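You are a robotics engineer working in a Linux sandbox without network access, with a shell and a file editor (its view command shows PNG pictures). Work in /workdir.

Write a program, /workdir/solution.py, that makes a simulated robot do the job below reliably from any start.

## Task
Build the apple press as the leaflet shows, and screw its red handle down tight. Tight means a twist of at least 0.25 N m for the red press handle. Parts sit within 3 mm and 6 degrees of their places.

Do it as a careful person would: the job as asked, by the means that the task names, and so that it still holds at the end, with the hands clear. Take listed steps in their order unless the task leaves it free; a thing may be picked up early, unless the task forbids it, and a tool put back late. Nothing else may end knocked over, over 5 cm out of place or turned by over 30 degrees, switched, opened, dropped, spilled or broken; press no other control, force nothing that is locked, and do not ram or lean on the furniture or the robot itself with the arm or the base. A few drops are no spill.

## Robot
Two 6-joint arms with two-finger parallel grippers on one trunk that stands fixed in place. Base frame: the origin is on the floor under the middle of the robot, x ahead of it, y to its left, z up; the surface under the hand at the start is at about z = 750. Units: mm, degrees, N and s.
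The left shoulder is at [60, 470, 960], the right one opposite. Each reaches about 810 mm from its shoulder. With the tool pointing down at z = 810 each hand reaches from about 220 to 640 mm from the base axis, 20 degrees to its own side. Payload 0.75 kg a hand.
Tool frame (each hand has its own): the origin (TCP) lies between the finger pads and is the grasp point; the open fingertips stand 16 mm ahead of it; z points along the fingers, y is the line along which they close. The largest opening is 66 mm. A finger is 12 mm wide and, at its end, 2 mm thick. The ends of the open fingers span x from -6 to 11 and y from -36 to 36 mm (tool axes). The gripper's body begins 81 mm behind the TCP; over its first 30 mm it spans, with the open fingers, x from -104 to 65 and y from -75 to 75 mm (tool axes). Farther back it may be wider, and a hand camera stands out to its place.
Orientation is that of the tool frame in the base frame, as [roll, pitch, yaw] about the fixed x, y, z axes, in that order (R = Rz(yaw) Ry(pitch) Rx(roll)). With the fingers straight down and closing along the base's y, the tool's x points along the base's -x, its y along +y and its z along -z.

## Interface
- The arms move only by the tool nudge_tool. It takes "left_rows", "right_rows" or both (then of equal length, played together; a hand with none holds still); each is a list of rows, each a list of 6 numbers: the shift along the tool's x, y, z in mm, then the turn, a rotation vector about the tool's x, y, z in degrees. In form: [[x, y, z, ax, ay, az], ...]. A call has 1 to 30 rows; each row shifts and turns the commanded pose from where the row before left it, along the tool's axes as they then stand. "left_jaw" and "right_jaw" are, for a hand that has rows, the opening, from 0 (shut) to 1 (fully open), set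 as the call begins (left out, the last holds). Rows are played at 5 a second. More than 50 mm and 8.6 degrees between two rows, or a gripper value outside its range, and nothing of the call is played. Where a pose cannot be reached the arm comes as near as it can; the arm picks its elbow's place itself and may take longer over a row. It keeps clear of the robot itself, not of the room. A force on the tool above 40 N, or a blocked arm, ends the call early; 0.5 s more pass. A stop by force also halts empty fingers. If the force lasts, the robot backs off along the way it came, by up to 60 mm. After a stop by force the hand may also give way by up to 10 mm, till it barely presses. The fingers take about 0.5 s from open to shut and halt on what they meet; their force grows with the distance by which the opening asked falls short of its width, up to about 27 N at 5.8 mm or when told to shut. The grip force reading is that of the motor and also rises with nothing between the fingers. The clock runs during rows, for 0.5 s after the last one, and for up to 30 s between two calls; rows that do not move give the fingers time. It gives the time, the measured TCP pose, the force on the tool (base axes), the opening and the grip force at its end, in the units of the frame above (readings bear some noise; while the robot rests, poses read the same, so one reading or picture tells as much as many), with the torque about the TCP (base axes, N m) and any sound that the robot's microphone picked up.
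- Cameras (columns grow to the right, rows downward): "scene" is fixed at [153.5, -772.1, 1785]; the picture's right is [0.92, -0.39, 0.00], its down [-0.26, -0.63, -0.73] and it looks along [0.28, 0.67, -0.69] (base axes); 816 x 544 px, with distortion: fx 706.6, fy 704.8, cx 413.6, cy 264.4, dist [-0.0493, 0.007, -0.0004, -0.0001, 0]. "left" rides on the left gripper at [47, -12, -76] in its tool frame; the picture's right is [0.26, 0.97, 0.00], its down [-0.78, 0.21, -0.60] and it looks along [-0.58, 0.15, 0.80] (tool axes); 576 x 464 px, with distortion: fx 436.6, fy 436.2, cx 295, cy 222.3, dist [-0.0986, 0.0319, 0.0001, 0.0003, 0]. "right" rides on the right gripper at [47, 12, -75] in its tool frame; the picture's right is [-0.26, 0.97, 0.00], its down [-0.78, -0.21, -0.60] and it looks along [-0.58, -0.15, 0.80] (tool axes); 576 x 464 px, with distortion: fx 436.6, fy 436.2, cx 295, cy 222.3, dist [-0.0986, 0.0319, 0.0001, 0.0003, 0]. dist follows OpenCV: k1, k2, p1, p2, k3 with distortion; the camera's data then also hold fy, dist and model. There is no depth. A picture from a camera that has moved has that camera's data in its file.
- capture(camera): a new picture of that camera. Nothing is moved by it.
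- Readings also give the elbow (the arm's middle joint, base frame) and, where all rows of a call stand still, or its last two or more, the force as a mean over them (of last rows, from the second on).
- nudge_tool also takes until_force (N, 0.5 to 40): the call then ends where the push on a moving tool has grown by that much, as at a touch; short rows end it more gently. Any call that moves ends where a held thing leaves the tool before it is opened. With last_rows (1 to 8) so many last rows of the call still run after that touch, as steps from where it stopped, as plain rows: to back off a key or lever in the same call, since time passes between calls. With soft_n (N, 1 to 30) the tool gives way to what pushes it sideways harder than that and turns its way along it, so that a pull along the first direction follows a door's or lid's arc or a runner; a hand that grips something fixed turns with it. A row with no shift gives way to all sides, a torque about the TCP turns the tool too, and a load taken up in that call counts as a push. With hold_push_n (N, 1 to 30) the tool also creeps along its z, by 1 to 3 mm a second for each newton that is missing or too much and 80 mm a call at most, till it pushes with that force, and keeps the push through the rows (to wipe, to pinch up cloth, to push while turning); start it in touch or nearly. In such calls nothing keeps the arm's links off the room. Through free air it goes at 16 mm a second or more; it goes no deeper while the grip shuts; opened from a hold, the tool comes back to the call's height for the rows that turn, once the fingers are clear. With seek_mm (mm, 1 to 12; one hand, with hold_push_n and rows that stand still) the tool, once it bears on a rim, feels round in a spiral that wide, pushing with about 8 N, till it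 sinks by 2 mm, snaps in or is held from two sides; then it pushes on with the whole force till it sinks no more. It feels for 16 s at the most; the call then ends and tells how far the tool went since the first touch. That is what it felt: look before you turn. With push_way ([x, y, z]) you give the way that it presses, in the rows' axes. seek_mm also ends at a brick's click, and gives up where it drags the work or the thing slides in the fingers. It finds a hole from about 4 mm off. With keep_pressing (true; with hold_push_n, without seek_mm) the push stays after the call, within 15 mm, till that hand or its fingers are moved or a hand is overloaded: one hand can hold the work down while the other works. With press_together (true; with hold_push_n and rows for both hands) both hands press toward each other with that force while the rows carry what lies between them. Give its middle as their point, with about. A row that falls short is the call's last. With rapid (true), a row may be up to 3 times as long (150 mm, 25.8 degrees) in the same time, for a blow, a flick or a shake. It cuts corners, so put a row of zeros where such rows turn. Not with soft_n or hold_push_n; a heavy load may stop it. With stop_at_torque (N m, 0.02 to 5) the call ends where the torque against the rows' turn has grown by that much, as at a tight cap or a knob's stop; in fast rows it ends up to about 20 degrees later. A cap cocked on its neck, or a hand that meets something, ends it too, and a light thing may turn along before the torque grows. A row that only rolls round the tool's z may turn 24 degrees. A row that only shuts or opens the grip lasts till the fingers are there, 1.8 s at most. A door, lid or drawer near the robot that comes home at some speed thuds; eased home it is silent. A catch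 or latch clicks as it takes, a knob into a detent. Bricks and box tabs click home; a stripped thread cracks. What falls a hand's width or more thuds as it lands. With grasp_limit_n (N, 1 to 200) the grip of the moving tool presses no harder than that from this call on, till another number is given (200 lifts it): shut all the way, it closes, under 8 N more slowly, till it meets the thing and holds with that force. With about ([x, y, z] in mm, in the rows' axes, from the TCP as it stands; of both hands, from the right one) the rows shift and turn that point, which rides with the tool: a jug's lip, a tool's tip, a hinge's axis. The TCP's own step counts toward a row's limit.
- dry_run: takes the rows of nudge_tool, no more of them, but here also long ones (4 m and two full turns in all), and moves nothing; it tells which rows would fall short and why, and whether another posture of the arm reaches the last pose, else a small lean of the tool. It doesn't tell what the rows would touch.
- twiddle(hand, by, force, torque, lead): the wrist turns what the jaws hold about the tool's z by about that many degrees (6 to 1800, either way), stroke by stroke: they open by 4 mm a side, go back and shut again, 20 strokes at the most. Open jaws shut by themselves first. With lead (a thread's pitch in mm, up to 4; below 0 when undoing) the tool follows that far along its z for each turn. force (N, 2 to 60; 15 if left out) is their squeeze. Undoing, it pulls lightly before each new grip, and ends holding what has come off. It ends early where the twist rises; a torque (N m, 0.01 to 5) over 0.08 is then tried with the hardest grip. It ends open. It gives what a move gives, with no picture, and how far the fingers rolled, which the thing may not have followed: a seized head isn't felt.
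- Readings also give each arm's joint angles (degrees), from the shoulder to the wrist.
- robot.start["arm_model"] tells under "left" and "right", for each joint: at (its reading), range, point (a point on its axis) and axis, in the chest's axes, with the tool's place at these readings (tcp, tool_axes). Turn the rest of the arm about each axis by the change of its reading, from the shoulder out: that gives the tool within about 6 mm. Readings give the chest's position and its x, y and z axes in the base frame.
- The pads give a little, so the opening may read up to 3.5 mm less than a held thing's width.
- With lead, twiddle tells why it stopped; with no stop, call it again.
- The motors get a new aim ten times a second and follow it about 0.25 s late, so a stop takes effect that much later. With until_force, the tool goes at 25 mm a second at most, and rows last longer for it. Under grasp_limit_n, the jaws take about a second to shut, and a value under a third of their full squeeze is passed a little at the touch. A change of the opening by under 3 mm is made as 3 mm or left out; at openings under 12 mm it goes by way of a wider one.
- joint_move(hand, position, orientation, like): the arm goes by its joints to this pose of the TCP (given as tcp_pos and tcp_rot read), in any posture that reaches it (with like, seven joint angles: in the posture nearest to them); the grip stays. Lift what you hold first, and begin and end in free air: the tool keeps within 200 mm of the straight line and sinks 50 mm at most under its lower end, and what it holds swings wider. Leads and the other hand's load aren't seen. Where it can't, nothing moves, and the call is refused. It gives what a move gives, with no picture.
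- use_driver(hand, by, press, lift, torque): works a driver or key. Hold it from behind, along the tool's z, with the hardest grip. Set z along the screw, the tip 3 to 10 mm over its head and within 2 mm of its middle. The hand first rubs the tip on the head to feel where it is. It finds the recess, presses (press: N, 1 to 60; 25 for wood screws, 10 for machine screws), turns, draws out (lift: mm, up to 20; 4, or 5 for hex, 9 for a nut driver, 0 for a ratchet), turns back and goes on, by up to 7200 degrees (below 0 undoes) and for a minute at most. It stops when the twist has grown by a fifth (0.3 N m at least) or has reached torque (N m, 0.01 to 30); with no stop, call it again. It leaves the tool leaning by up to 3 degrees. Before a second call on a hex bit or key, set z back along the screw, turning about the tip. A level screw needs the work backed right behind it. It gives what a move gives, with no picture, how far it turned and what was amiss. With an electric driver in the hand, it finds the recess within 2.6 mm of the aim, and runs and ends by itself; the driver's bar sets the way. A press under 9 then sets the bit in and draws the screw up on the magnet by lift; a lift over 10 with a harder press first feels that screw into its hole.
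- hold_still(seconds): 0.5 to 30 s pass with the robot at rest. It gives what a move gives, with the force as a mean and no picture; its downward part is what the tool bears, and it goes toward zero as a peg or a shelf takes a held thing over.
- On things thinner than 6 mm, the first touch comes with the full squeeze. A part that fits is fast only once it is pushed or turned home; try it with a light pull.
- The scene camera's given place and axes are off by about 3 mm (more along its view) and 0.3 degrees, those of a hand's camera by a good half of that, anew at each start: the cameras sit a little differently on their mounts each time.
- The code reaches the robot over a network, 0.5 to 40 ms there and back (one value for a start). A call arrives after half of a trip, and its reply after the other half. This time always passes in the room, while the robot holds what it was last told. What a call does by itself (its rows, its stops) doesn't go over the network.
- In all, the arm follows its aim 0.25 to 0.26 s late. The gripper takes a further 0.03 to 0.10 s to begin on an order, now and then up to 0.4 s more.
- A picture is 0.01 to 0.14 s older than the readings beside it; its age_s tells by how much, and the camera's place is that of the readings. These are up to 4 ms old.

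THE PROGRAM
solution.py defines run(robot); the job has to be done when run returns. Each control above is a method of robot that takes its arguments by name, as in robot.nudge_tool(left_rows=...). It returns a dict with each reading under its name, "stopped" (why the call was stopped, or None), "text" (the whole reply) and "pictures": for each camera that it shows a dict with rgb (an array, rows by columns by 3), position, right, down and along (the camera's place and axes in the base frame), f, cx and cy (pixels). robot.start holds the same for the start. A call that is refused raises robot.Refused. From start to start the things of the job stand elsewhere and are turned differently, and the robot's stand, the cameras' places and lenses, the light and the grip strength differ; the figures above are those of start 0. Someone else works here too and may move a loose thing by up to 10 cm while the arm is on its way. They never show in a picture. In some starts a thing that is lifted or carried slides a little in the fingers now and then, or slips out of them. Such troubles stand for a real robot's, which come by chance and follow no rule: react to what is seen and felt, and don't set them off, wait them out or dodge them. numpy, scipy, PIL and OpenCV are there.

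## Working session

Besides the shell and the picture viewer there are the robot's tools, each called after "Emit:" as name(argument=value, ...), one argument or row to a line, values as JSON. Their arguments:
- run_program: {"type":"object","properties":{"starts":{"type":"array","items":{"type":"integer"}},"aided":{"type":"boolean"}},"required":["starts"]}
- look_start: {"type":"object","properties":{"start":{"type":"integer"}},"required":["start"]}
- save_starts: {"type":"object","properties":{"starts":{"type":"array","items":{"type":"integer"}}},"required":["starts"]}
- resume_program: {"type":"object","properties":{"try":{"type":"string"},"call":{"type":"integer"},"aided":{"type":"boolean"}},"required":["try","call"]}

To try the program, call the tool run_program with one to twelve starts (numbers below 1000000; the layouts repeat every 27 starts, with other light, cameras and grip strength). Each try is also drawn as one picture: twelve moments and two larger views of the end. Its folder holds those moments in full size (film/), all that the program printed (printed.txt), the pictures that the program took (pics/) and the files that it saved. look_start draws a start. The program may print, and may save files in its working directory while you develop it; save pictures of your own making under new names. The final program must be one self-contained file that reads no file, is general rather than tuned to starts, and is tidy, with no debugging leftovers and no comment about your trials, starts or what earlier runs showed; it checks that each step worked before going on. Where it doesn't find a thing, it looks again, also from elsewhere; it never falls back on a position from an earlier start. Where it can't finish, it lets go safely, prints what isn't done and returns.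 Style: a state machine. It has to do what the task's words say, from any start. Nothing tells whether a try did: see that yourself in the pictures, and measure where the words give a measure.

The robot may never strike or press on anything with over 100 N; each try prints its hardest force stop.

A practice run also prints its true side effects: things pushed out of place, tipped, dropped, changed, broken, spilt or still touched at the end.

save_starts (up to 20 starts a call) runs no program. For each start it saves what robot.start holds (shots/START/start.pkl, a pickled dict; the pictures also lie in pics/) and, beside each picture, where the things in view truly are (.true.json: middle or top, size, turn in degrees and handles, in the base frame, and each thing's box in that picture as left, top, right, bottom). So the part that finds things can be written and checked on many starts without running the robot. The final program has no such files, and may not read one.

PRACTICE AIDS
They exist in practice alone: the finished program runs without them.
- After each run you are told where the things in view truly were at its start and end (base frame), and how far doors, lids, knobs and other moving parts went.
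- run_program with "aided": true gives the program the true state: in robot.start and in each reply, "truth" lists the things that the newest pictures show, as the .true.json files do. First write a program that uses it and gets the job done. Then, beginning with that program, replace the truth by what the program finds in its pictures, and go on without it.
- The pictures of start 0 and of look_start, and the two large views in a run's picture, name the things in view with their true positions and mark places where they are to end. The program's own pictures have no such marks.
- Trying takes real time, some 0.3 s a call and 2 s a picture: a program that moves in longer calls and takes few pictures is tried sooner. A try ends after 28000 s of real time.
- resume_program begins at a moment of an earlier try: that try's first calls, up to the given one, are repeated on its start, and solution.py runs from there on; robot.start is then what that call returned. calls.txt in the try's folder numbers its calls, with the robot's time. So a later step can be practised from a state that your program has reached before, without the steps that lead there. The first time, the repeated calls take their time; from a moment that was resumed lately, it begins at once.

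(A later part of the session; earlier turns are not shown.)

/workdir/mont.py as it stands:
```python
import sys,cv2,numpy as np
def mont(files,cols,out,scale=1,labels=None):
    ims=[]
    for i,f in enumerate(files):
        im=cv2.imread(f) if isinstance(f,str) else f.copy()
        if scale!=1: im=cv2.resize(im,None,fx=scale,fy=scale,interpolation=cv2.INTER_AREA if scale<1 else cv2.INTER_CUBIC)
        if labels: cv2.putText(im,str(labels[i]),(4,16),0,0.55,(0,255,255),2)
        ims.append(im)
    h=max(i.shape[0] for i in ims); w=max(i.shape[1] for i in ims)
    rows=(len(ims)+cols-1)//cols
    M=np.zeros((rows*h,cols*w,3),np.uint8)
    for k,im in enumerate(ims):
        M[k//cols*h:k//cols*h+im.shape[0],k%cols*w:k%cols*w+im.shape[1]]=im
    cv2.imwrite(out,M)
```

```bash
cd /workdir && cat src/a_geom.py src/c_vision.py kin.py devv.py dev.py
```

```text
"""Builds the apple press: pan, slotted floor, twelve staves, hoop, piston, washer, handle."""
import itertools

import cv2
import numpy as np
from scipy.spatial import ConvexHull
from scipy.spatial.transform import Rotation

# ---------------------------------------------------------------- poses (4 x 4, mm and degrees)

UP = np.array([0.0, 0.0, 1.0])
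RAD = np.pi / 180


def pose(p=(0, 0, 0), R=None):
    T = np.eye(4)
    T[:3, 3] = p
    if R is not None:
        T[:3, :3] = R
    return T


def shift(x=0.0, y=0.0, z=0.0):
    return pose((x, y, z))


def turn(axis, degrees):
    c, s = np.cos(degrees * RAD), np.sin(degrees * RAD)
    i, j = {'x': (1, 2), 'y': (2, 0), 'z': (0, 1)}[axis]
    T = np.eye(4)
    T[i, i] = T[j, j] = c
    T[i, j], T[j, i] = -s, s
    return T


def inv(T):
    return pose(-T[:3, :3].T @ T[:3, 3], T[:3, :3].T)


def apply(T, points):
    return np.asarray(points) @ T[:3, :3].T + T[:3, 3]


def unit(v):
    return v / np.maximum(np.linalg.norm(v, axis=-1, keepdims=True), 1e-9)


def skew(v):
    return np.array([[0, -v[2], v[1]], [v[2], 0, -v[0]], [-v[1], v[0], 0]])


def small(d):
    """The pose of a twist: three shifts in mm and a rotation vector in degrees."""
    return pose(d[:3], cv2.Rodrigues(np.array(d[3:], float) * RAD)[0])


def twist(T):
    return np.r_[T[:3, 3], Rotation.from_matrix(T[:3, :3]).as_rotvec(degrees=True)]


def adjoint(T):
    """Carries a small twist from the frame T into T's parent frame."""
    A = np.zeros((6, 6))
    A[:3, :3] = A[3:, 3:] = T[:3, :3]
    A[:3, 3:] = skew(T[:3, 3]) @ T[:3, :3] * RAD
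    return A


def blend(A, B, s):
    return A @ small(s * twist(inv(A) @ B))


def wrap(degrees, period=360.0):
    return (degrees + period / 2) % period - period / 2


def yaw_of(T):
    return np.arctan2(T[1, 0] - T[0, 1], T[0, 0] + T[1, 1]) / RAD


def tilt_of(T):
    return np.arccos(np.clip(T[2, 2], -1, 1)) / RAD


# ---------------------------------------------------------------- shapes

def circle(r, z, n=24):
    a = np.arange(n) * 2 * np.pi / n
    return np.c_[r * np.cos(a), r * np.sin(a), np.full(n, float(z))]


def rectangle(w, h, z, corner=0.0):
    if not corner:
        return np.array([[w, h, 0], [-w, h, 0], [-w, -h, 0], [w, -h, 0]]) / 2 + [0, 0, z]
    arc = circle(corner, 0, 16)
    middles = rectangle(w - 2 * corner, h - 2 * corner, z)
    return np.vstack([m + arc[np.arange(4 * k, 4 * k + 5) % 16] for k, m in enumerate(middles)])


class Shape:
    """A body as convex solids (they hide and obstruct) and the edges that a camera sees."""

    def __init__(self, step=4.0):
        self.step = step
        self.planes, self.first, self.limbs = np.zeros((0, 4)), [], []
        self.points, self.tangents, self.skin = (np.zeros((0, 3)) for _ in range(3))

    def solid(self, *corners):
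        corners = np.vstack(corners)
        hull = ConvexHull(corners)
        self.first.append(len(self.planes))
        self.planes = np.vstack([self.planes, np.unique(hull.equations.round(4), axis=0)])
        self.skin = np.vstack([self.skin, corners[hull.vertices]])
        return self

    def line(self, a, b):
        a, b = np.asarray(a, float), np.asarray(b, float)
        n = max(1, round(np.linalg.norm(b - a) / self.step))
        s = (np.arange(n)[:, None] + 0.5) / n
        self.points = np.vstack([self.points, a + s * (b - a)])
        self.tangents = np.vstack([self.tangents, np.tile(unit(b - a), (n, 1))])
        return self

    def loop(self, corners):
        for a, b in zip(corners, np.roll(corners, -1, axis=0)):
            self.line(a, b)
        return self

    def rim(self, r, z):
        points = circle(r, z, max(16, round(2 * np.pi * r / self.step)))
        self.points = np.vstack([self.points, points])
        self.tangents = np.vstack([self.tangents, unit(np.cross(UP, points))])
        return self

    def prism(self, low, high):
        self.solid(low, high).loop(low).loop(high)
        if len(low) == 4:
            for a, b in zip(low, high):
                self.line(a, b)
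        return self

    def drum(self, r, z0, z1, top=None, bore=0.0):
        top = r if top is None else top
        self.rim(r, z0).rim(top, z1).limbs.append((r, z0, top, z1))
        if not bore:
            return self.solid(circle(r, z0), circle(top, z1))
        self.rim(bore, z0).rim(bore, z1)
        rings = [circle(r, z0), circle(top, z1), circle(bore * 1.009, z0), circle(bore * 1.009, z1)]
        for k in range(24):
            self.solid(*[ring[[k - 1, k]] for ring in rings])
        return self

    def outline(self, eye):
        """Points and tangents of all edges, with the limbs of round sides as seen from eye."""
        points, tangents = [self.points], [self.tangents]
        away, azimuth = np.hypot(eye[0], eye[1]), np.arctan2(eye[1], eye[0])
        for r0, z0, r1, z1 in self.limbs:
            r = r0 + (r1 - r0) * (eye[2] - z0) / (z1 - z0)
            if abs(r) >= away:
                continue
            n = max(2, round((z1 - z0) / self.step))
            s = (np.arange(n)[:, None] + 0.5) / n
            for a in azimuth + np.array([1, -1]) * np.arccos(r / away):
                low = np.array([r0 * np.cos(a), r0 * np.sin(a), z0])
                high = np.array([r1 * np.cos(a), r1 * np.sin(a), z1])
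                points.append(low + s * (high - low))
                tangents.append(np.tile(unit(high - low), (n, 1)))
        return np.vstack(points), np.vstack(tangents)

    def distance(self, points):
        heights = points @ self.planes[:, :3].T + self.planes[:, 3]
        return np.maximum.reduceat(heights, self.first, axis=1).min(axis=1)

    def hides(self, eye, points, grow):
        """Which points lie behind the solids, each grown by grow mm, as seen from eye."""
        start = self.planes[:, :3] @ eye + self.planes[:, 3] - grow
        rate = (points - eye) @ self.planes[:, :3].T
        rate[np.abs(rate) < 1e-9] = 1e-9
        at = -start / rate
        enter = np.maximum.reduceat(np.where(rate < 0, at, 0.0), self.first, axis=1)
        leave = np.minimum.reduceat(np.where(rate > 0, at, 1.0), self.first, axis=1)
        return (np.maximum(enter, 0) < np.minimum(leave, 1)).any(axis=1)


# ---------------------------------------------------------------- fitting shapes to pictures

class Picture:
    """A camera picture, its edges, and its projection (points in the camera's frame)."""
    BINS = 12

    def __init__(self, data):
        self.rgb = np.ascontiguousarray(data['rgb'])
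        self.height, self.width = self.rgb.shape[:2]
        self.focal = np.array([data['f'], data.get('fy', data['f'])])
        self.centre = np.array([data['cx'], data['cy']])
        self.dist = np.array(data.get('dist', np.zeros(5)), float)
        axes = np.array([data['right'], data['down'], data['along']], float).T
        self.told = pose(data['position'], Rotation.from_matrix(axes).as_matrix())
        self.smooth = cv2.GaussianBlur(self.rgb.astype(np.float32), (0, 0), 0.9)
        self.gx = cv2.Sobel(self.smooth, cv2.CV_32F, 1, 0, scale=1 / 8)
        self.gy = cv2.Sobel(self.smooth, cv2.CV_32F, 0, 1, scale=1 / 8)
        xx, yy, xy = (self.gx ** 2).mean(2), (self.gy ** 2).mean(2), (self.gx * self.gy).mean(2)
        strength = np.sqrt((xx + yy + np.hypot(xx - yy, 2 * xy)) / 2)
        angle = np.arctan2(2 * xy, xx - yy) / 2
        self.faint = max(0.7, 2.3 * float(np.median(strength)))
        nx, ny = 64 * strength * np.cos(angle), 64 * strength * np.sin(angle)
        edges = cv2.Canny(nx.astype(np.int16), ny.astype(np.int16), 64 * self.faint,
                          64 * 1.7 * self.faint, L2gradient=True) > 0
        self.gaps = np.empty((self.BINS, self.height, self.width), np.uint8)
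        for b in range(self.BINS):
            alike = edges & (np.abs(wrap(angle / RAD - b * 180 / self.BINS, 180)) < 17)
            gap = cv2.distanceTransform((~alike).astype(np.uint8), cv2.DIST_L2, 5)
            self.gaps[b] = np.minimum(gap * 4, 255)

    def project(self, points):
        x, y = (points[..., :2] / np.maximum(points[..., 2:], 1.0)).T
        k1, k2, p1, p2, k3 = self.dist
        r2 = np.minimum(x * x + y * y, 1.5)
        gain = 1 + r2 * (k1 + r2 * (k2 + r2 * k3))
        u = x * gain + 2 * p1 * x * y + p2 * (r2 + 2 * x * x)
        v = y * gain + 2 * p2 * x * y + p1 * (r2 + 2 * y * y)
        return np.array([u, v]).T * self.focal + self.centre

    def rays(self, pixels):
        K = np.array([[self.focal[0], 0, self.centre[0]], [0, self.focal[1], self.centre[1]], [0, 0, 1]])
        flat = cv2.undistortPoints(np.array(pixels, float).reshape(-1, 1, 2), K, self.dist)[:, 0]
        return np.c_[flat, np.ones(len(flat))]

    def inside(self, pixels, margin=3):
        return ((pixels >= margin) & (pixels < np.array([self.width, self.height]) - margin - 1)).all(-1)

    @staticmethod
    def sample(image, pixels):
        pixels = pixels.astype(np.float32)
        return cv2.remap(image, pixels[..., 0], pixels[..., 1], cv2.INTER_LINEAR,
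                         borderMode=cv2.BORDER_REPLICATE)


class Contour:
    """The visible edges of a shape at the pose T in a picture, and how they move with the pose."""

    def __init__(self, picture, shape, T, others=()):
        eye = inv(T)[:3, 3]
        points, tangents = shape.outline(eye)
        seen = apply(T, points)
        keep = (seen[:, 2] > 15) & picture.inside(picture.project(seen))
        for other, place, grow in [(shape, T, -0.25)] + list(others):
            if keep.any() and other.first:
                back = inv(place)
                keep[keep] = ~other.hides(back[:3, 3], apply(back, seen[keep]), grow)
        self.picture, self.points, self.tangents = picture, points[keep], tangents[keep]
        self.place(T)
        long = self.length > 0.25 * picture.focal[0] / apply(T, self.points)[:, 2]
        self.points, self.tangents = self.points[long], self.tangents[long]
        self.place(T)

    def __len__(self):
        return len(self.points)

    def place(self, T):
        project, seen = self.picture.project, apply(T, self.points)
        self.pixels = project(seen)
        along = project(seen + self.tangents @ T[:3, :3].T) - self.pixels
        self.length = np.linalg.norm(along, axis=1)
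        self.normals = unit(along)[:, ::-1] * [1, -1]
        self.motion = np.empty((len(seen), 2, 6))
        for k, axis in enumerate(np.eye(3)):
            for column, step in ((k, axis), (k + 3, np.cross(axis, self.points) * RAD)):
                self.motion[:, :, column] = 20 * (project(seen + 0.05 * step @ T[:3, :3].T) - self.pixels)
        self.across = np.einsum('ni,nik->nk', self.normals, self.motion)

    def match(self, twists, scale):
        """For each twist of the pose, the share of the contour that lies on a like edge."""
        picture = self.picture
        some = slice(None, None, 1 + len(self) // 220)
        bins = np.round(np.arctan2(self.normals[some, 1], self.normals[some, 0]) / np.pi * picture.BINS)
        at = self.pixels[some, :, None] + self.motion[some] @ twists.T + 0.5
        u = np.clip(at[:, 0], 0, picture.width - 1).astype(int)
        v = np.clip(at[:, 1], 0, picture.height - 1).astype(int)
        gaps = picture.gaps[bins.astype(int)[:, None] % picture.BINS, v, u]
        return np.exp(-0.5 * (np.arange(256) / 4 / scale) ** 2)[gaps].mean(axis=0)

    def offsets(self, scale):
        """The way to the likeliest edge along each normal (pixels), and its weight."""
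        steps = np.arange(-np.ceil(2.5 * scale) - 1, np.ceil(2.5 * scale) + 1.1, 0.5)
        along = self.normals[:, None, ::-1] * [1, -1]
        at = self.pixels[:, None] + steps[:, None] * self.normals[:, None]
        slope = 0
        for aside in (-1.5, 0, 1.5):
            gx, gy = (Picture.sample(g, at + aside * along) for g in (self.picture.gx, self.picture.gy))
            slope = slope + (gx * self.normals[:, None, :1] + gy * self.normals[:, None, 1:]) / 3
        power = np.sqrt((slope ** 2).mean(axis=2))
        left, mid, right = power[:, :-2], power[:, 1:-1], power[:, 2:]
        peak = (mid >= left) & (mid > right)
        where = steps[1:-1] + 0.25 * (right - left) / np.maximum(2 * mid - left - right, 1e-6) * peak
        clear = mid ** 3 / (mid ** 3 + (1.1 * self.picture.faint) ** 3)
        weight = peak * clear * np.exp(-0.5 * (where / scale) ** 2)
        best = (weight * mid ** 0.3).argmax(axis=1)
        rows = np.arange(len(self))
        return where[rows, best], weight[rows, best]


class Fit:
    """A shape's pose in a picture, refined from a guess under a normal prior about T0."""
    NOISE = 0.5

    def __init__(self, picture, shape, T0, prior, others, guess, scales=(2.5, 1.8, 1.2, 1.0, 1.0)):
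        self.T, self.score, self.merit, self.count = guess, 0.0, -1.0, 0
        self.contour = contour = Contour(picture, shape, guess, others)
        if len(contour) < 8:
            return
        stiffness = np.linalg.inv(prior)
        for scale in scales:
            offset, weight = contour.offsets(scale)
            weighted = contour.across.T * weight / self.NOISE ** 2 / max(1.0, weight.sum() / 40)
            self.information, pull = weighted @ contour.across, weighted @ offset
            off = twist(inv(T0) @ self.T)
            step = np.linalg.solve(self.information + stiffness, pull - stiffness @ off)
            self.T = self.T @ small(step)
            contour.place(self.T)
        self.off = twist(inv(T0) @ self.T)
        self.surprise = self.off @ stiffness @ self.off
        self.weight = contour.offsets(1.0)[1]
        self.score, self.count = self.weight.mean(), len(contour)
        self.merit = self.score - 0.004 * self.surprise


def search(picture, shape, T0, prior, others, rng):
    """The best fit within the prior: annealed sampling on the edge map, then refinement."""
    contour = Contour(picture, shape, T0, others)
    if len(contour) < 8:
        return Fit(picture, shape, T0, prior, others, T0)
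    root, stiffness = np.linalg.cholesky(prior), np.linalg.inv(prior)
    metric = contour.across.T @ contour.across / len(contour)
    extents = np.sqrt(np.maximum(np.linalg.eigvalsh(root.T @ metric @ root), 0))
    scale = 1.5
    while np.prod(np.maximum(1, 2.2 * extents / scale)) > 2500:
        scale *= 1.25
    twists = 1.2 * rng.standard_normal((5000, 6)) @ root.T
    twists[0] = 0
    while True:
        merit = contour.match(twists, scale) - 0.004 * ((twists @ stiffness) * twists).sum(axis=1)
        ranked, best = twists[np.argsort(-merit)[:400]], []
        while len(ranked) and len(best) < 12:
            best.append(ranked[0])
            apart = ranked - ranked[0]
            ranked = ranked[((apart @ metric) * apart).sum(axis=1) > (0.8 * scale) ** 2]
        if scale < 1.2:
            break
        jitter = np.linalg.cholesky(np.linalg.inv(stiffness + metric / (0.45 * scale) ** 2))
        twists = np.repeat(best, 130, axis=0)
        twists += rng.standard_normal(twists.shape) @ jitter.T * (np.arange(len(twists)) % 130 > 0)[:, None]
        scale /= 1.4
    fits = [Fit(picture, shape, T0, prior, others, T0 @ small(d)) for d in best[:4]]
    first = max(fits, key=lambda fit: fit.merit)
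    return Fit(picture, shape, T0, prior, others, first.T, (1.5, 1.0, 1.0))
import numpy as np, cv2, pickle
from scipy.spatial.transform import Rotation as Rot
def rpy(a): return Rot.from_euler('xyz',a,degrees=True).as_matrix()
DOWN=np.diag([-1.,1,-1])
def Rz(a): return Rot.from_euler('z',a,degrees=True).as_matrix()
def Ry(a): return Rot.from_euler('y',a,degrees=True).as_matrix()
def Rx(a): return Rot.from_euler('x',a,degrees=True).as_matrix()
SH={'left':np.array([60,470,960.]),'right':np.array([60,-470,960.])}
SG={'left':-1,'right':1}
def fk(side,q):
    # q: 6 joints
    s=SG[side]
    R=Rz(s*q[0])@Ry(q[1]); p=SH[side]+R@[60,0,300]
    R=R@Ry(q[2]); p=p+R@[0,0,300]
    R=R@Rz(s*q[3])@Ry(q[4])@Rz(s*q[5])
    return p+R@[0,0,200],R
def ik(side,p,R,flip=False):
    s=SG[side]
    w=np.array(p)-200*R[:,2]-SH[side]
    q0=np.degrees(np.arctan2(w[1],w[0])); r=np.hypot(w[0],w[1]); d=np.linalg.norm(w)
    L1=np.hypot(60,300);L2=300
    c=(d*d-L1*L1-L2*L2)/(2*L1*L2)
    if c>1: return None
    b=np.arccos(c); a=np.arctan2(r,w[2])-np.arctan2(L2*np.sin(b),L1+L2*c)
    off=np.degrees(np.arctan2(60,300))
    q1=np.degrees(a)-off; q2=np.degrees(b)+off
    M=(Rz(q0)@Ry(q1+q2)).T@R
    q4=np.degrees(np.arccos(np.clip(M[2,2],-1,1))); q3=np.degrees(np.arctan2(M[1,2],M[0,2])); q5=np.degrees(np.arctan2(M[2,1],-M[2,0]))
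    if flip: q4=-q4; q3=(q3+360)%360-180; q5=(q5+360)%360-180
    return np.array([s*q0,q1,q2,s*q3,q4,s*q5])
def aim(side,p,tilt,roll=0,az=None):
    if az is None:
        d=np.array(p)-SH[side]; az=np.degrees(np.arctan2(d[1],d[0]))
    return Rz(az)@Ry(-tilt)@DOWN@Rz(roll)
import pickle,json,sys
from mont import mont
for f in ('a_geom','c_vision'): exec(open(f'/workdir/src/{f}.py').read())
np.set_printoptions(suppress=True,precision=2,linewidth=160)
def draw(pic,contours,scale=2,crop=None,gain=1.0):
    im=cv2.resize(np.clip(pic.rgb[...,::-1]*gain,0,255).astype(np.uint8),None,fx=scale,fy=scale,interpolation=cv2.INTER_CUBIC)
    for c in contours:
        if not len(c): continue
        w=c.offsets(1.0)[1]
        for p,ww in zip(c.pixels,w):
            cv2.circle(im,tuple(np.round(((p+0.5)*scale-0.5)*8).astype(int)),9,(0,255,255) if ww>0.4 else (255,0,255),-1,cv2.LINE_AA,3)
    if crop:
        P=np.vstack([c.pixels for c in contours if len(c)] or [np.array([[200,200]])]); m=((P.min(0)+P.max(0))/2*scale).astype(int)
        x=int(np.clip(m[0]-crop//2,0,im.shape[1]-crop)); y=int(np.clip(m[1]-crop//2,0,im.shape[0]-crop))
        im=im[y:y+crop,x:x+crop]
    return im
def camprior(T,smm,sdeg,omm=1,odeg=0.1):
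    A=adjoint(inv(T))
    return A@np.diag([smm**2]*3+[sdeg**2]*3)@A.T+np.diag([omm**2]*3+[odeg**2]*3)
def fitdims(make,d0,views,free,iters=8,prior_px=0.02):
    """views: list of [picture,T,others]; joint fit of dims and poses"""
    d=dict(d0)
    for it in range(iters):
        sh=make(d); H=np.eye(len(free))*prior_px; g=np.zeros(len(free)); back=[]
        pert=[make({**d,k:d[k]+0.01}) for k in free]
        sc=[]
        for v in views:
            pic,T,oth=v[:3]
            c=Contour(pic,sh,T,oth)
            if len(c)<10: back.append(None); continue
            off,w=c.offsets(max(1.0,3.0*0.7**it)); sc.append(c.offsets(1.0)[1].mean())
            eye=inv(T)[:3,3]; P0=sh.outline(eye)[0]
            from scipy.spatial import cKDTree
            Jd=np.zeros((len(c),len(free)))
            for k,s2 in enumerate(pert):
                P1=s2.outline(eye)[0]; dd,ii=cKDTree(P1).query(c.points)
                Jd[:,k]=((pic.project(apply(T,P1[ii]))-c.pixels)*c.normals).sum(1)/0.01*(dd<0.05)
            A=c.across; Hp=(A.T*w)@A+(v[3] if len(v)>3 else np.eye(6)*0.05); Hi=np.linalg.inv(Hp); B=(A.T*w)@Jd; gp=(A.T*w)@off
            H+=(Jd.T*w)@Jd-B.T@Hi@B; g+=(Jd.T*w)@off-B.T@Hi@gp; back.append((Hi,B,gp))
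        s=np.linalg.solve(H,g)
        for k,x in zip(free,s): d[k]+=x
        for v,b in zip(views,back):
            if b: v[1]=v[1]@small(b[0]@(b[2]-b[1]@s))
    print({k:round(float(d[k]),2) for k in free},'score',np.mean(sc).round(3),'sd',np.sqrt(np.diag(np.linalg.inv(H))))
    return d
import numpy as np, cv2, pickle, json
def K(p): return np.array([[p['f'],0,p['cx']],[0,p['fy'],p['cy']],[0,0,1.]])
def Rc(p): return np.array([p['right'],p['down'],p['along']],float).T
def ray(p,uv):
    n=cv2.undistortPoints(np.array(uv,float).reshape(-1,1,2),K(p),np.array(p['dist'],float)).reshape(-1,2)
    return np.c_[n,np.ones(len(n))]@Rc(p).T
def onz(p,uv,z):
    d=ray(p,uv); o=np.array(p['position'])
    return o+d*((z-o[2])/d[:,2])[:,None]
def start(i): return pickle.load(open(f'/workdir/shots/{i}/start.pkl','rb'))
def ortho(p,z,x0=200,x1=800,y0=-450,y1=800,s=1.0):
    xs=np.arange(x1,x0,-1/s); ys=np.arange(y1,y0,-1/s)
    X,Y=np.meshgrid(xs,ys,indexing='ij')
    P=np.stack([X,Y,np.full_like(X,z)],-1).reshape(-1,3)
    Q=(P-np.array(p['position']))@Rc(p)
    uv,_=cv2.projectPoints(Q,np.zeros(3),np.zeros(3),K(p),np.array(p['dist'],float))
    uv=uv.reshape(X.shape+(2,)).astype(np.float32)
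    return cv2.remap(p['rgb'],uv[...,0],uv[...,1],cv2.INTER_CUBIC)
```

```bash
cd /workdir && cat t5.py t1.py t3.py ex3.py mont.py; ls runs/005_start0/pics | head -50; cat start0/pics/*.true.json 2>/dev/null | head -80; ls start0/pics shots/0 shots/0/pics
```

```text
from devv import *
rng=np.random.default_rng(0)
def pan(d):
    s=Shape(4); s.drum(d['R'],d['f'],d['H'],bore=d['ri']); s.solid(circle(d['R'],0),circle(d['R'],d['f']))
    s.loop(rectangle(d['k'],d['k'],d['f']))
    for sg in (1,-1):
        y=sg*d['sw']; 
        s.line([79,y,d['sh']],[d['sl'],y,d['sh']]); y=sg*d['si']; s.line([79,y,d['sh']],[d['sl'],y,d['sh']])
    s.line([d['sl'],-9,d['sf']],[d['sl'],9,d['sf']])
    return s
def floor(d):
    s=Shape(3); s.drum(d['R'],0,d['t']); s.drum(d['rh'],d['t'],d['H']); s.loop(rectangle(d['k'],d['k'],d['H']))
    for k in range(12):
        T=turn('z',30*k+d['ph'])@shift(d['rs'])
        s.loop(apply(T,rectangle(d['a'],d['b'],d['t'])))
    return s
def hoop(d): return Shape(4).drum(d['R'],0,d['H'],bore=d['ri'])
def piston(d): return Shape(3).drum(d['R'],0,d['t']).drum(d['r'],d['t'],d['H']).rim(d['ri'],d['H'])
def washer(d): return Shape(2).drum(d['R'],0,d['H']).rim(d['ri'],d['H'])
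def handle(d):
    s=Shape(2.5).drum(d['R'],0,d['h'])
    for sg in (1,-1):
        s.prism(rectangle(d['L']-12,d['w'],d['z0'])+[sg*(d['L']+12)/2,0,0],rectangle(d['L']-12,d['w'],d['z1'])+[sg*(d['L']+12)/2,0,0])
    return s
def stave(d,s=None,T=np.eye(4)):
    s=s or Shape(3)
    a,b,c=[apply(T,x) for x in (rectangle(d['a'],d['b'],d['z0']),rectangle(d['a'],d['b'],d['z1']),rectangle(d['a2'],d['b2'],90))]
    s.solid(a,b,c).loop(b).loop(c)
    for p,q in zip(a,b): s.line(p,q)
    return s
def rack(d):
    s=Shape(4)
    for i in range(2):
        for j in range(6):
            stave(d,s,shift(55*i,-45*j)); s.loop(rectangle(d['ha'],d['hb'],d['h'])+[55*i,-45*j,0])
    a=[rectangle(d['w'],d['l'],z,d['c'])+[27.5,-112.5,0] for z in (0,d['h'])]
    s.solid(*a).loop(a[1])
    return s
c=lambda a:np.array([np.cos(a*RAD),np.sin(a*RAD),0])
S={'pan':(pan,dict(R=80,f=3,H=20,ri=76.5,k=19,sw=12,si=10,sh=14,sl=108,sf=6),['R'],shift(*(np.array([610,395,762])-14*c(13-90)))@turn('z',13-90)),
'floor':(floor,dict(R=66,t=15,rh=17.5,H=30,k=19,ph=0,rs=52,a=12,b=24),['R'],shift(392,437,762)@turn('z',28)),
'hoop':(hoop,dict(R=62,H=19,ri=44),['R','H'],shift(568,0,762)),
'piston':(piston,dict(R=42,t=6,r=12,H=82,ri=6.5),['R','H'],shift(613,-158,762)),
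'washer':(washer,dict(R=16,H=9,ri=7),['R'],shift(335,178,762)),
'handle':(handle,dict(R=14,h=26,L=50,w=11,z0=16,z1=26),['L'],shift(350,283,762)@turn('z',-10)),
'rack':(rack,dict(a=8,b=20,z0=10,z1=87,a2=5,b2=17,ha=11,hb=23,h=20,w=85,l=270,c=8),['z0'],shift(363,28,762))}
if __name__=='__main__':
  L=pickle.load(open('runs/007_start5/log.pkl','rb')); ims=[]
  for name in sys.argv[1:]:
    make,D,fix,W=S[name]
    pics=[Picture(l['pic']) for l in L if l['name']==name]
    for rep in range(2):
        views=[]
        for pic in pics:
            T0=inv(pic.told)@W
            A=adjoint(inv(T0)@inv(pic.told)@pic.told@pose((0,0,0),None)); 
            Tt=inv(T0)@shift(0,-8,88)@turn('x',36)  # rough tool frame, object coordinates
            A=adjoint(Tt); P=A@np.diag(np.array([4,4,4,2,2,4])**2.)@A.T+np.diag(np.array([6 if name in('washer','handle') else 1]*2+[.5,.1,.1,10 if name=='handle' else .5])**2.)
            f=search(pic,make(D),T0,P,[],rng); views.append([pic,f.T,[]]); 
            if rep: print(round(f.score,2),end=' ')
        D=fitdims(make,D,views,[k for k in D if k not in fix],10)
    ims+=[draw(v[0],[Contour(v[0],make(D),v[1])],2 if name in('pan','floor','rack','hoop') else 3,640,1.3) for v in (views[0],views[-2],views[-1])]
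  mont(ims,3,'v/a.png')
from devv import *
import time
def stand(d):
    s=Shape(4)
    a,b,c=rectangle(d['w'],d['w'],0,d['c']),rectangle(d['w'],d['w'],d['t1'],d['c']),rectangle(d['w2'],d['w2'],d['t'],d['c2'])
    s.solid(a,b,c).loop(a).loop(b).loop(c)
    s.drum(d['r0'],d['t'],d['h'],d['r1'])
    s.prism(rectangle(d['k'],d['k'],d['h']),rectangle(d['k'],d['k'],d['hk']))
    s.solid(rectangle(d['k'],d['k'],d['hk']),rectangle(11,11,d['hk']+5))
    s.drum(d['rs'],d['hk']+5,d['H']-d['ch'])
    s.rim(d['rt'],d['H'])
    return s
D=dict(w=158,c=25,t1=5.5,t=11.5,w2=150,c2=21,r0=64,r1=56.3,h=30,k=17.6,hk=57,rs=5.7,H=168,ch=2.2,rt=3.8)
if __name__=='__main__':
  rng=np.random.default_rng(0)
  L=pickle.load(open('runs/006_start0/log.pkl','rb'))[0][5:47]+pickle.load(open('runs/006_start2/log.pkl','rb'))[0][5:47]
  W=shift(533,180,762)
  pics=[Picture(l['pic']) for l in L]
  for rep in range(2):
    views=[]
    for pic in pics:
      T0=inv(pic.told)@W
      f=search(pic,stand(D),T0,camprior(T0,5,3),[],rng)

      views.append([pic,f.T,[]])
    D=fitdims(stand,D,views,[k for k in D if k!='H'],10)
  mont([draw(v[0],[Contour(v[0],stand(D),v[1])],2,640) for v in views[::16]],3,'v/a.png')
  pickle.dump([v[1] for v in views],open('standT.pkl','wb'))
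from devv import *
from kin import fk,ik,rpy
from scipy.optimize import least_squares
out=pickle.load(open('cal.pkl','rb'))
def frames(q,s=-1):
    F=[shift(60,-470*s,960)@turn('z',s*q[0])]
    F.append(F[-1]@turn('y',q[1])); F.append(F[-1]@shift(60,0,300)@turn('y',q[2]))
    F.append(F[-1]@shift(0,0,300)@turn('z',s*q[3])); F.append(F[-1]@turn('y',q[4])); F.append(F[-1]@turn('z',s*q[5])@shift(0,0,200))
    return F
def torques(q):
    F=frames(q); 
    masses=[(1,F[1]@[20,0,200,1],0.8),(2,F[2]@[0,0,130,1],0.35),(3,F[3]@[0,0,-50,1],0.4),(4,F[4]@[0,0,45,1],0.12),(5,F[5]@[-25,0,-100,1],0.6)]
    t=np.zeros(6)
    for j in range(6):
        ax=F[j][:3,'zyyzyz'[j]=='y' and 1 or 2]*(1 if 'zyyzyz'[j]=='y' else -1)
        for l,p,m in masses:
            if l>=j: t[j]+=ax@np.cross(p[:3]-F[j][:3,3],[0,0,-9.81*m])/1000
    return t
for Q,tools,M,T in out:
    TQ=[torques(q) for q in Q]
    D=[np.sign(Q[i]-Q[i-1]) for i in range(len(Q))]
    def res(x,use,raw=False):
        r=[]
        for i in range(len(Q)):
            A=T[i].copy(); A[:3,3]*=0.979+x[0]/100
            e=x[10:16]+use[0]*x[16:22]*TQ[i]+use[1]*x[22:28]*np.tanh(TQ[i]/0.05)+use[2]*x[28:34]*D[i]
            cam=frames(Q[i]+e)[-1]@inv(frames(Q[i])[-1])@tools[i]@M@small(x[4:10])
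            W=shift(533+x[1],180+x[2],765.5+x[3])
            d=twist(inv(W@shift(0,0,100))@cam@A@shift(0,0,100)); r.append(d)
        if raw: return np.array(r)
        return np.r_[(np.array(r)/[.6,.6,.6,.15,.15,.15]).ravel(),x/np.r_[3,.5,.5,3,[1.5]*3,[.2]*3,[3]*6,[.5]*6,[.5]*12]]
    for use in ((0,0,0),(1,0,0),(1,1,0),(1,1,1)):
        s=least_squares(res,np.zeros(34),args=(use,),loss='soft_l1'); x=s.x
        print(use,'rms',res(x,use,True).std(0),'scale',(0.979+x[0]/100).round(4),'W',x[1:4],'mount',x[4:10],'\n   off',x[10:16],'comp',x[16:22],'play',x[22:28],'dir',x[28:34])
print(np.array(TQ).min(0),np.array(TQ).max(0))
CAM={'left':(np.array([47,-12,-76.]),np.array([-0.58,0.15,0.80])),'right':(np.array([47,12,-75.]),np.array([-0.58,-0.15,0.80]))}
def eul(R): return [float(a) for a in Rot.from_matrix(R).as_euler('xyz',degrees=True)]
def view(side,target,dist,tilt,roll,az=None):
    R=aim(side,target,tilt,roll,az)
    c,d=CAM[side]
    return np.array(target)-R@(c+d*dist),R
LOG=[]
def jm(robot,side,p,R,cams=None):
    p=np.array(p,float)
    q=ik(side,p,R)
    if q is None: print('no ik',p); return
    try:
        r=robot.joint_move(hand=side,position=[float(a) for a in p],orientation=eul(R),like=[float(a) for a in np.insert(q,2,0)])
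    except robot.Refused as e:
        print('refused',q.round(),e); return
    for cam in ([side] if cams is None else cams):
        c=robot.capture(camera=cam)
        LOG.append(dict(side=side,cam=cam,p=p,R=R,r=r,pic=c['pictures'][cam],truth=c.get('truth')))
    return r
def tour(robot,side,name,tg,n,rng,dist,zmin):
    az0=np.degrees(np.arctan2(*(np.array(tg)-SH[side])[1::-1]))
    for roll0,m in ((0,n//2),(160,n)):
        k=0
        for tries in range(3000):
            tilt=rng.uniform(15,75) if roll0 else rng.uniform(-20,25)
            p,R=view(side,np.array(tg)+rng.uniform(-8,8,3),rng.uniform(*dist),tilt,roll0+rng.uniform(-15,15),az0+rng.uniform(-70,70))
            q=ik(side,p,R)
            if q is None or p[2]<zmin or abs(q[5])>172 or abs(q[3])>100 or q[4]<12 or q[1]>65 or q[2]<20 or q[2]>160 or q[5]*roll0*SG[side]<0 or p[0]<260: continue
            if np.hypot(p[0]-533,p[1]-180)<170 and p[2]<1000: continue
            if k==0: jm(robot,side,p*[1,1,0]+[0,0,1030],R,cams=[])
            if jm(robot,side,p,R): LOG[-1]['name']=name
            k+=1; last=p,R
            if k>=m: break
        jm(robot,side,last[0]*[1,1,0]+[0,0,1030],last[1],cams=[])
def run(robot):
    rng=np.random.default_rng(1)
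    jm(robot,'right',[300,-350,1000.],DOWN,cams=[])
    jm(robot,'left',*view('left',[440,520,762],300,20,160,30),cams=[])
    for j in (1,0.75,0.5,0.3,0.15,0):
        r=robot.nudge_tool(left_rows=[[0]*6]*3,left_jaw=j)
        LOG.append(dict(name='jaw',side='left',r=r,pic=robot.capture(camera='left')['pictures']['left']))
    robot.nudge_tool(left_rows=[[0]*6]*3,left_jaw=1)
    tour(robot,'left','pan',[610,395,770],6,rng,(210,270),880)
    tour(robot,'left','floor',[392,437,775],6,rng,(180,230),870)
    tour(robot,'left','handle',[350,285,775],4,rng,(180,220),870)
    tour(robot,'left','washer',[340,185,765],4,rng,(190,230),880)
    jm(robot,'left',[350,450,1050.],DOWN,cams=[])
    tour(robot,'right','piston',[613,-158,800],4,rng,(210,260),905)
    tour(robot,'right','hoop',[568,0,770],4,rng,(230,290),905)
    tour(robot,'right','rack',[390,-150,810],6,rng,(200,250),915)
    pickle.dump(LOG,open('log.pkl','wb'))
import sys,cv2,numpy as np
def mont(files,cols,out,scale=1,labels=None):
    ims=[]
    for i,f in enumerate(files):
        im=cv2.imread(f) if isinstance(f,str) else f.copy()
        if scale!=1: im=cv2.resize(im,None,fx=scale,fy=scale,interpolation=cv2.INTER_AREA if scale<1 else cv2.INTER_CUBIC)
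        if labels: cv2.putText(im,str(labels[i]),(4,16),0,0.55,(0,255,255),2)
        ims.append(im)
    h=max(i.shape[0] for i in ims); w=max(i.shape[1] for i in ims)
    rows=(len(ims)+cols-1)//cols
    M=np.zeros((rows*h,cols*w,3),np.uint8)
    for k,im in enumerate(ims):
        M[k//cols*h:k//cols*h+im.shape[0],k%cols*w:k%cols*w+im.shape[1]]=im
    cv2.imwrite(out,M)
000_left.json
000_left.png
000_right.json
000_right.png
000_scene.json
000_scene.png
002_right.json
002_right.png
005_right.json
005_right.png
008_right.json
008_right.png
010_right.json
010_right.png
012_right.json
012_right.png
015_right.json
015_right.png
017_right.json
017_right.png
019_right.json
019_right.png
021_right.json
021_right.png
024_left.json
024_left.png
026_left.json
026_left.png
028_left.json
028_left.png
031_left.json
031_left.png
033_left.json
033_left.png
035_left.json
035_left.png
038_left.json
038_left.png
040_left.json
040_left.png
042_left.json
042_left.png
045_left.json
045_left.png
047_left.json
047_left.png
049_left.json
049_left.png
052_left.json
052_left.png
shots/0:
pics
start.pkl

shots/0/pics:
000_left.json
000_left.png
000_left.true.json
000_right.json
000_right.png
000_right.true.json
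000_scene.json
000_scene.png
000_scene.true.json

start0/pics:
000_left.json
000_left.png
000_right.json
000_right.png
000_scene.json
000_scene.png
```

View /workdir/start0/pics/000_scene.png

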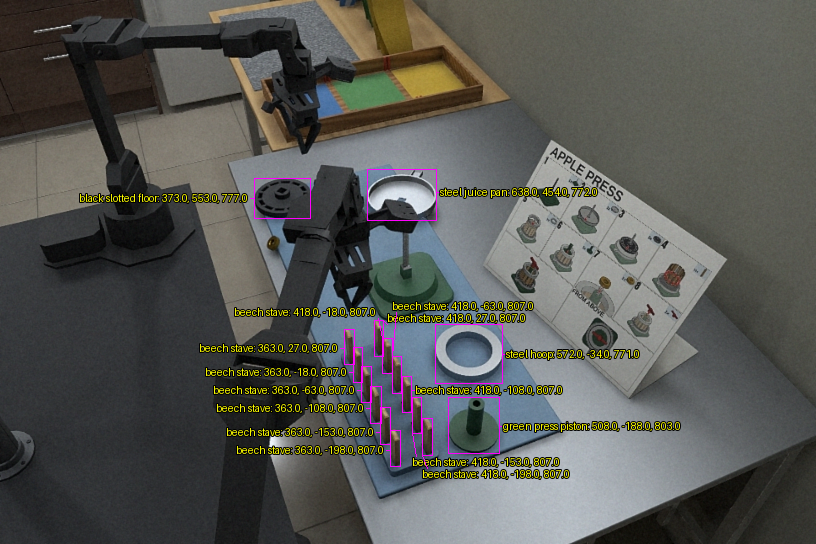

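```bash
cd /workdir && python3 -c "
from mont import mont
import glob
f=sorted(glob.glob('runs/005_start0/pics/*.png'))
print(f)
mont(f[3:9],3,'v/a.png',1,[x[-13:] for x in f[3:9]])
"; cat shots/0/pics/000_scene.true.json | head -60; cat runs/005_start0/printed.txt | tail -50
```

```text
['runs/005_start0/pics/000_left.png', 'runs/005_start0/pics/000_right.png', 'runs/005_start0/pics/000_scene.png', 'runs/005_start0/pics/002_right.png', 'runs/005_start0/pics/005_right.png', 'runs/005_start0/pics/008_right.png', 'runs/005_start0/pics/010_right.png', 'runs/005_start0/pics/012_right.png', 'runs/005_start0/pics/015_right.png', 'runs/005_start0/pics/017_right.png', 'runs/005_start0/pics/019_right.png', 'runs/005_start0/pics/021_right.png', 'runs/005_start0/pics/024_left.png', 'runs/005_start0/pics/026_left.png', 'runs/005_start0/pics/028_left.png', 'runs/005_start0/pics/031_left.png', 'runs/005_start0/pics/033_left.png', 'runs/005_start0/pics/035_left.png', 'runs/005_start0/pics/038_left.png', 'runs/005_start0/pics/040_left.png', 'runs/005_start0/pics/042_left.png', 'runs/005_start0/pics/045_left.png', 'runs/005_start0/pics/047_left.png', 'runs/005_start0/pics/049_left.png', 'runs/005_start0/pics/052_left.png', 'runs/005_start0/pics/053_scene.png']
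{"time_s": 0.0, "things": [{"name": "steel juice pan", "centre": [638.0, 454.0, 772.0], "size": [160.0, 188.0, 20.0], "yaw": 136.0, "tilt": 0, "foot_top_z": [762.0, 782.0], "box": [367, 169, 436, 220]}, {"name": "black slotted floor", "centre": [373.0, 553.0, 777.0], "size": [132.0, 132.0, 30.0], "yaw": 38.0, "tilt": 0, "foot_top_z": [762.0, 792.0], "box": [254, 178, 310, 218]}, {"name": "beech stave", "centre": [363.0, 27.0, 807.0], "size": [8.0, 20.0, 90.0], "yaw": 0.0, "tilt": 0, "foot_top_z": [762.0, 852.0], "box": [344, 329, 354, 364]}, {"name": "beech stave", "centre": [363.0, -18.0, 807.0], "size": [8.0, 20.0, 90.0], "yaw": 0.0, "tilt": 0, "foot_top_z": [762.0, 852.0], "box": [353, 347, 362, 382]}, {"name": "beech stave", "centre": [363.0, -63.0, 807.0], "size": [8.0, 20.0, 90.0], "yaw": 0.0, "tilt": 0, "foot_top_z": [762.0, 852.0], "box": [361, 366, 371, 402]}, {"name": "beech stave", "centre": [363.0, -108.0, 807.0], "size": [8.0, 20.0, 90.0], "yaw": 0.0, "tilt": 0, "foot_top_z": [762.0, 852.0], "box": [370, 386, 381, 423]}, {"name": "beech stave", "centre": [363.0, -153.0, 807.0], "size": [8.0, 20.0, 90.0], "yaw": 0.0, "tilt": 0, "foot_top_z": [762.0, 852.0], "box": [380, 407, 390, 444]}, {"name": "beech stave", "centre": [363.0, -198.0, 807.0], "size": [8.0, 20.0, 90.0], "yaw": 0.0, "tilt": 0, "foot_top_z": [762.0, 852.0], "box": [390, 430, 400, 466]}, {"name": "beech stave", "centre": [418.0, 27.0, 807.0], "size": [8.0, 20.0, 90.0], "yaw": 0.0, "tilt": 0, "foot_top_z": [762.0, 852.0], "box": [374, 320, 383, 356]}, {"name": "beech stave", "centre": [418.0, -18.0, 807.0], "size": [8.0, 20.0, 90.0], "yaw": 0.0, "tilt": 0, "foot_top_z": [762.0, 852.0], "box": [382, 338, 392, 373]}, {"name": "beech stave", "centre": [418.0, -63.0, 807.0], "size": [8.0, 20.0, 90.0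], "yaw": 0.0, "tilt": 0, "foot_top_z": [762.0, 852.0], "box": [392, 356, 401, 393]}, {"name": "beech stave", "centre": [418.0, -108.0, 807.0], "size": [8.0, 20.0, 90.0], "yaw": 0.0, "tilt": 0, "foot_top_z": [762.0, 852.0], "box": [402, 376, 411, 412]}, {"name": "beech stave", "centre": [418.0, -153.0, 807.0], "size": [8.0, 20.0, 90.0], "yaw": 0.0, "tilt": 0, "foot_top_z": [762.0, 852.0], "box": [412, 397, 421, 433]}, {"name": "beech stave", "centre": [418.0, -198.0, 807.0], "size": [8.0, 20.0, 90.0], "yaw": 0.0, "tilt": 0, "foot_top_z": [762.0, 852.0], "box": [422, 418, 432, 455]}, {"name": "steel hoop", "centre": [572.0, -34.0, 771.0], "size": [124.0, 124.0, 19.0], "yaw": 60.0, "tilt": 0, "foot_top_z": [762.0, 781.0], "box": [435, 324, 502, 383]}, {"name": "green press piston", "centre": [508.0, -188.0, 803.0], "size": [84.0, 84.0, 82.0], "yaw": -165.0, "tilt": 0, "foot_top_z": [762.0, 844.0], "box": [448, 397, 499, 453]}]}21.8 [349.1, -251.4, 904.7] [38.2, -2.2, 0.0, 126.6, -3.5, 36.1, 8.9] None
['steel juice pan', 'black slotted floor', 'beech stave', 'beech stave', 'beech stave', 'beech stave', 'beech stave', 'beech stave', 'beech stave', 'beech stave', 'beech stave', 'beech stave', 'beech stave', 'beech stave', 'steel hoop', 'green press piston']
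goto right [ 417. -123.  882.] [45. 22. 97. -2. 41.  6.]
23.2 [412.3, -127.4, 874.3] [44.8, 22.2, 0.0, 98.3, -2.1, 40.7, 5.5] None
['steel juice pan', 'black slotted floor', 'beech stave', 'beech stave', 'beech stave', 'beech stave', 'beech stave', 'beech stave', 'beech stave', 'beech stave', 'beech stave', 'beech stave', 'beech stave', 'beech stave', 'steel hoop', 'green press piston']
goto right [306. -97. 923.] [57. 21. 88.  0. 71.  3.]
24.5 [304.0, -101.2, 908.5] [56.6, 22.3, 0.0, 88.6, -0.3, 71.1, 3.7] None
['steel juice pan', 'black slotted floor', 'beech stave', 'beech stave', 'beech stave', 'beech stave', 'beech stave', 'beech stave', 'beech stave', 'beech stave', 'beech stave', 'beech stave', 'beech stave', 'beech stave', 'steel hoop', 'green press piston']
goto right [ 251. -363.  989.] [ 29. -25. 128.   0.  77.  10.]
26.2 [252.6, -362.2, 986.4] [29.2, -24.1, 0.0, 128.0, 0.1, 76.8, 9.4] None
['steel juice pan', 'black slotted floor', 'beech stave', 'beech stave', 'beech stave', 'beech stave', 'beech stave', 'beech stave', 'beech stave', 'beech stave', 'beech stave', 'beech stave', 'beech stave', 'beech stave', 'steel hoop', 'green press piston']
goto left [ 765.  135. 1014.] [ 29.  59.  37. -94.  14. -85.]
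28.8 [765.2, 136.9, 998.5] [28.8, 59.4, 0.0, 38.3, -94.0, 14.1, -84.0] None
['steel juice pan', 'black slotted floor', 'beech stave', 'beech stave', 'beech stave', 'beech stave', 'beech stave', 'beech stave', 'beech stave', 'beech stave', 'beech stave', 'beech stave', 'beech stave', 'beech stave', 'steel hoop', 'green press piston']
goto left [ 753.  103. 1011.] [  29.   59.   39. -149.    8.  -30.]
30.6 [753.7, 103.5, 1002.5] [28.8, 59.9, 0.0, 39.4, -150.7, 7.9, -28.9] None
['steel juice pan', 'black slotted floor', 'beech stave', 'beech stave', 'beech stave', 'beech stave', 'beech stave', 'beech stave', 'beech stave', 'beech stave', 'beech stave', 'beech stave', 'beech stave', 'beech stave', 'steel hoop', 'green press piston']
goto left [715. 129. 943.] [  32.   53.   63. -139.   27.  -36.]
31.9 [717.5, 136.2, 922.6] [31.3, 54.7, 0.0, 62.9, -140.0, 26.3, -35.6] None
['steel juice pan', 'black slotted floor', 'beech stave', 'beech stave', 'beech stave', 'beech stave', 'beech stave', 'beech stave', 'beech stave', 'beech stave', 'beech stave', 'beech stave', 'beech stave', 'beech stave', 'steel hoop', 'green press piston']
goto left [ 500.  282. 1080.] [ 23.  -4. 102.  -0.  37. -90.]
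35.4 [501.7, 280.1, 1067.7] [23.4, -2.3, 0.0, 101.9, -0.5, 36.9, -89.9] None
['steel juice pan', 'black slotted floor', 'beech stave', 'beech stave', 'beech stave', 'beech stave', 'beech stave', 'beech stave', 'beech stave', 'beech stave', 'beech stave', 'beech stave', 'beech stave', 'beech stave', 'steel hoop', 'green press piston']
goto left [ 340.  260. 1007.] [ 38. -13. 117.  -3.  57.   9.]
37.4 [340.8, 259.7, 1000.3] [38.3, -11.9, 0.0, 116.7, -3.2, 56.5, 8.7] None
['steel juice pan', 'black slotted floor', 'beech stave', 'beech stave', 'beech stave', 'beech stave', 'beech stave', 'beech stave', 'beech stave', 'beech stave', 'beech stave', 'beech stave', 'beech stave', 'beech stave', 'steel hoop', 'green press piston']
goto left [376. 251. 914.] [ 37.  -6. 137. -23.  10.  27.]
39.1 [375.4, 251.7, 912.8] [37.0, -5.4, 0.0, 136.6, -25.8, 10.5, 30.4] None
['steel juice pan', 'black slotted floor', 'beech stave', 'beech stave', 'beech stave', 'beech stave', 'beech stave', 'beech stave', 'beech stave', 'beech stave', 'beech stave', 'beech stave', 'beech stave', 'beech stave', 'steel hoop', 'green press piston']
goto left [541. 436. 854.] [ 4. 27. 94. -1. 50.  3.]
40.7 [535.2, 436.7, 847.7] [4.3, 26.8, 0.0, 94.6, -0.8, 49.5, 3.1] None
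['steel juice pan', 'black slotted floor', 'beech stave', 'beech stave', 'beech stave', 'beech stave', 'beech stave', 'beech stave', 'beech stave', 'beech stave', 'beech stave', 'beech stave', 'beech stave', 'beech stave', 'steel hoop', 'green press piston']
goto left [625. 475. 898.] [ -1.  24. 101.  11.  11. 167.]
43.6 [621.1, 473.4, 878.1] [-1.0, 25.9, 0.0, 100.6, 10.2, 11.1, 167.6] None
['steel juice pan', 'black slotted floor', 'beech stave', 'beech stave', 'beech stave', 'beech stave', 'beech stave', 'beech stave', 'beech stave', 'beech stave', 'beech stave', 'beech stave', 'beech stave', 'beech stave', 'steel hoop', 'green press piston']
goto left [386. 575. 877.] [-19.  -5. 141.   8.  15. 168.]
45.1 [385.5, 574.2, 871.8] [-19.0, -4.1, 0.0, 140.5, 8.7, 14.7, 167.7] None
['steel juice pan', 'black slotted floor', 'beech stave', 'beech stave', 'beech stave', 'beech stave', 'beech stave', 'beech stave', 'beech stave', 'beech stave', 'beech stave', 'beech stave', 'beech stave', 'beech stave', 'steel hoop', 'green press piston']
goto left [298. 514. 841.] [-10.  -9. 148.  -2.  31.   6.]
48.0 [296.6, 515.0, 837.4] [-10.3, -8.1, 0.0, 148.4, -1.2, 30.3, 5.8] None
['steel juice pan', 'black slotted floor', 'beech stave', 'beech stave', 'beech stave', 'beech stave', 'beech stave', 'beech stave', 'beech stave', 'beech stave', 'beech stave', 'beech stave', 'beech stave', 'beech stave', 'steel hoop', 'green press piston']
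goto left [259. 412. 808.] [ 17.  -7. 157.  -2.  20.   6.]
49.2 [259.1, 413.2, 808.8] [16.5, -7.0, 0.0, 156.9, -1.7, 20.4, 5.4] None
['steel juice pan', 'black slotted floor', 'beech stave', 'beech stave', 'beech stave', 'beech stave', 'beech stave', 'beech stave', 'beech stave', 'beech stave', 'beech stave', 'beech stave', 'beech stave', 'beech stave', 'steel hoop', 'green press piston']
goto left [266. 278. 832.] [ 43.  -1. 141.  -1.  29.   5.]
50.5 [263.0, 282.5, 828.6] [43.3, -0.4, 0.0, 141.9, -1.4, 29.3, 4.6] None
['steel juice pan', 'black slotted floor', 'beech stave', 'beech stave', 'beech stave', 'beech stave', 'beech stave', 'beech stave', 'beech stave', 'beech stave', 'beech stave', 'beech stave', 'beech stave', 'beech stave', 'steel hoop', 'green press piston']
goto left [353. 248. 882.] [ 36.  -2. 135.   7.  17. 170.]
53.4 [346.8, 251.9, 871.2] [36.1, -0.7, 0.0, 136.0, 7.3, 17.0, 169.2] None
['steel juice pan', 'black slotted floor', 'beech stave', 'beech stave', 'beech stave', 'beech stave', 'beech stave', 'beech stave', 'beech stave', 'beech stave', 'beech stave', 'beech stave', 'beech stave', 'beech stave', 'steel hoop', 'green press piston']
```

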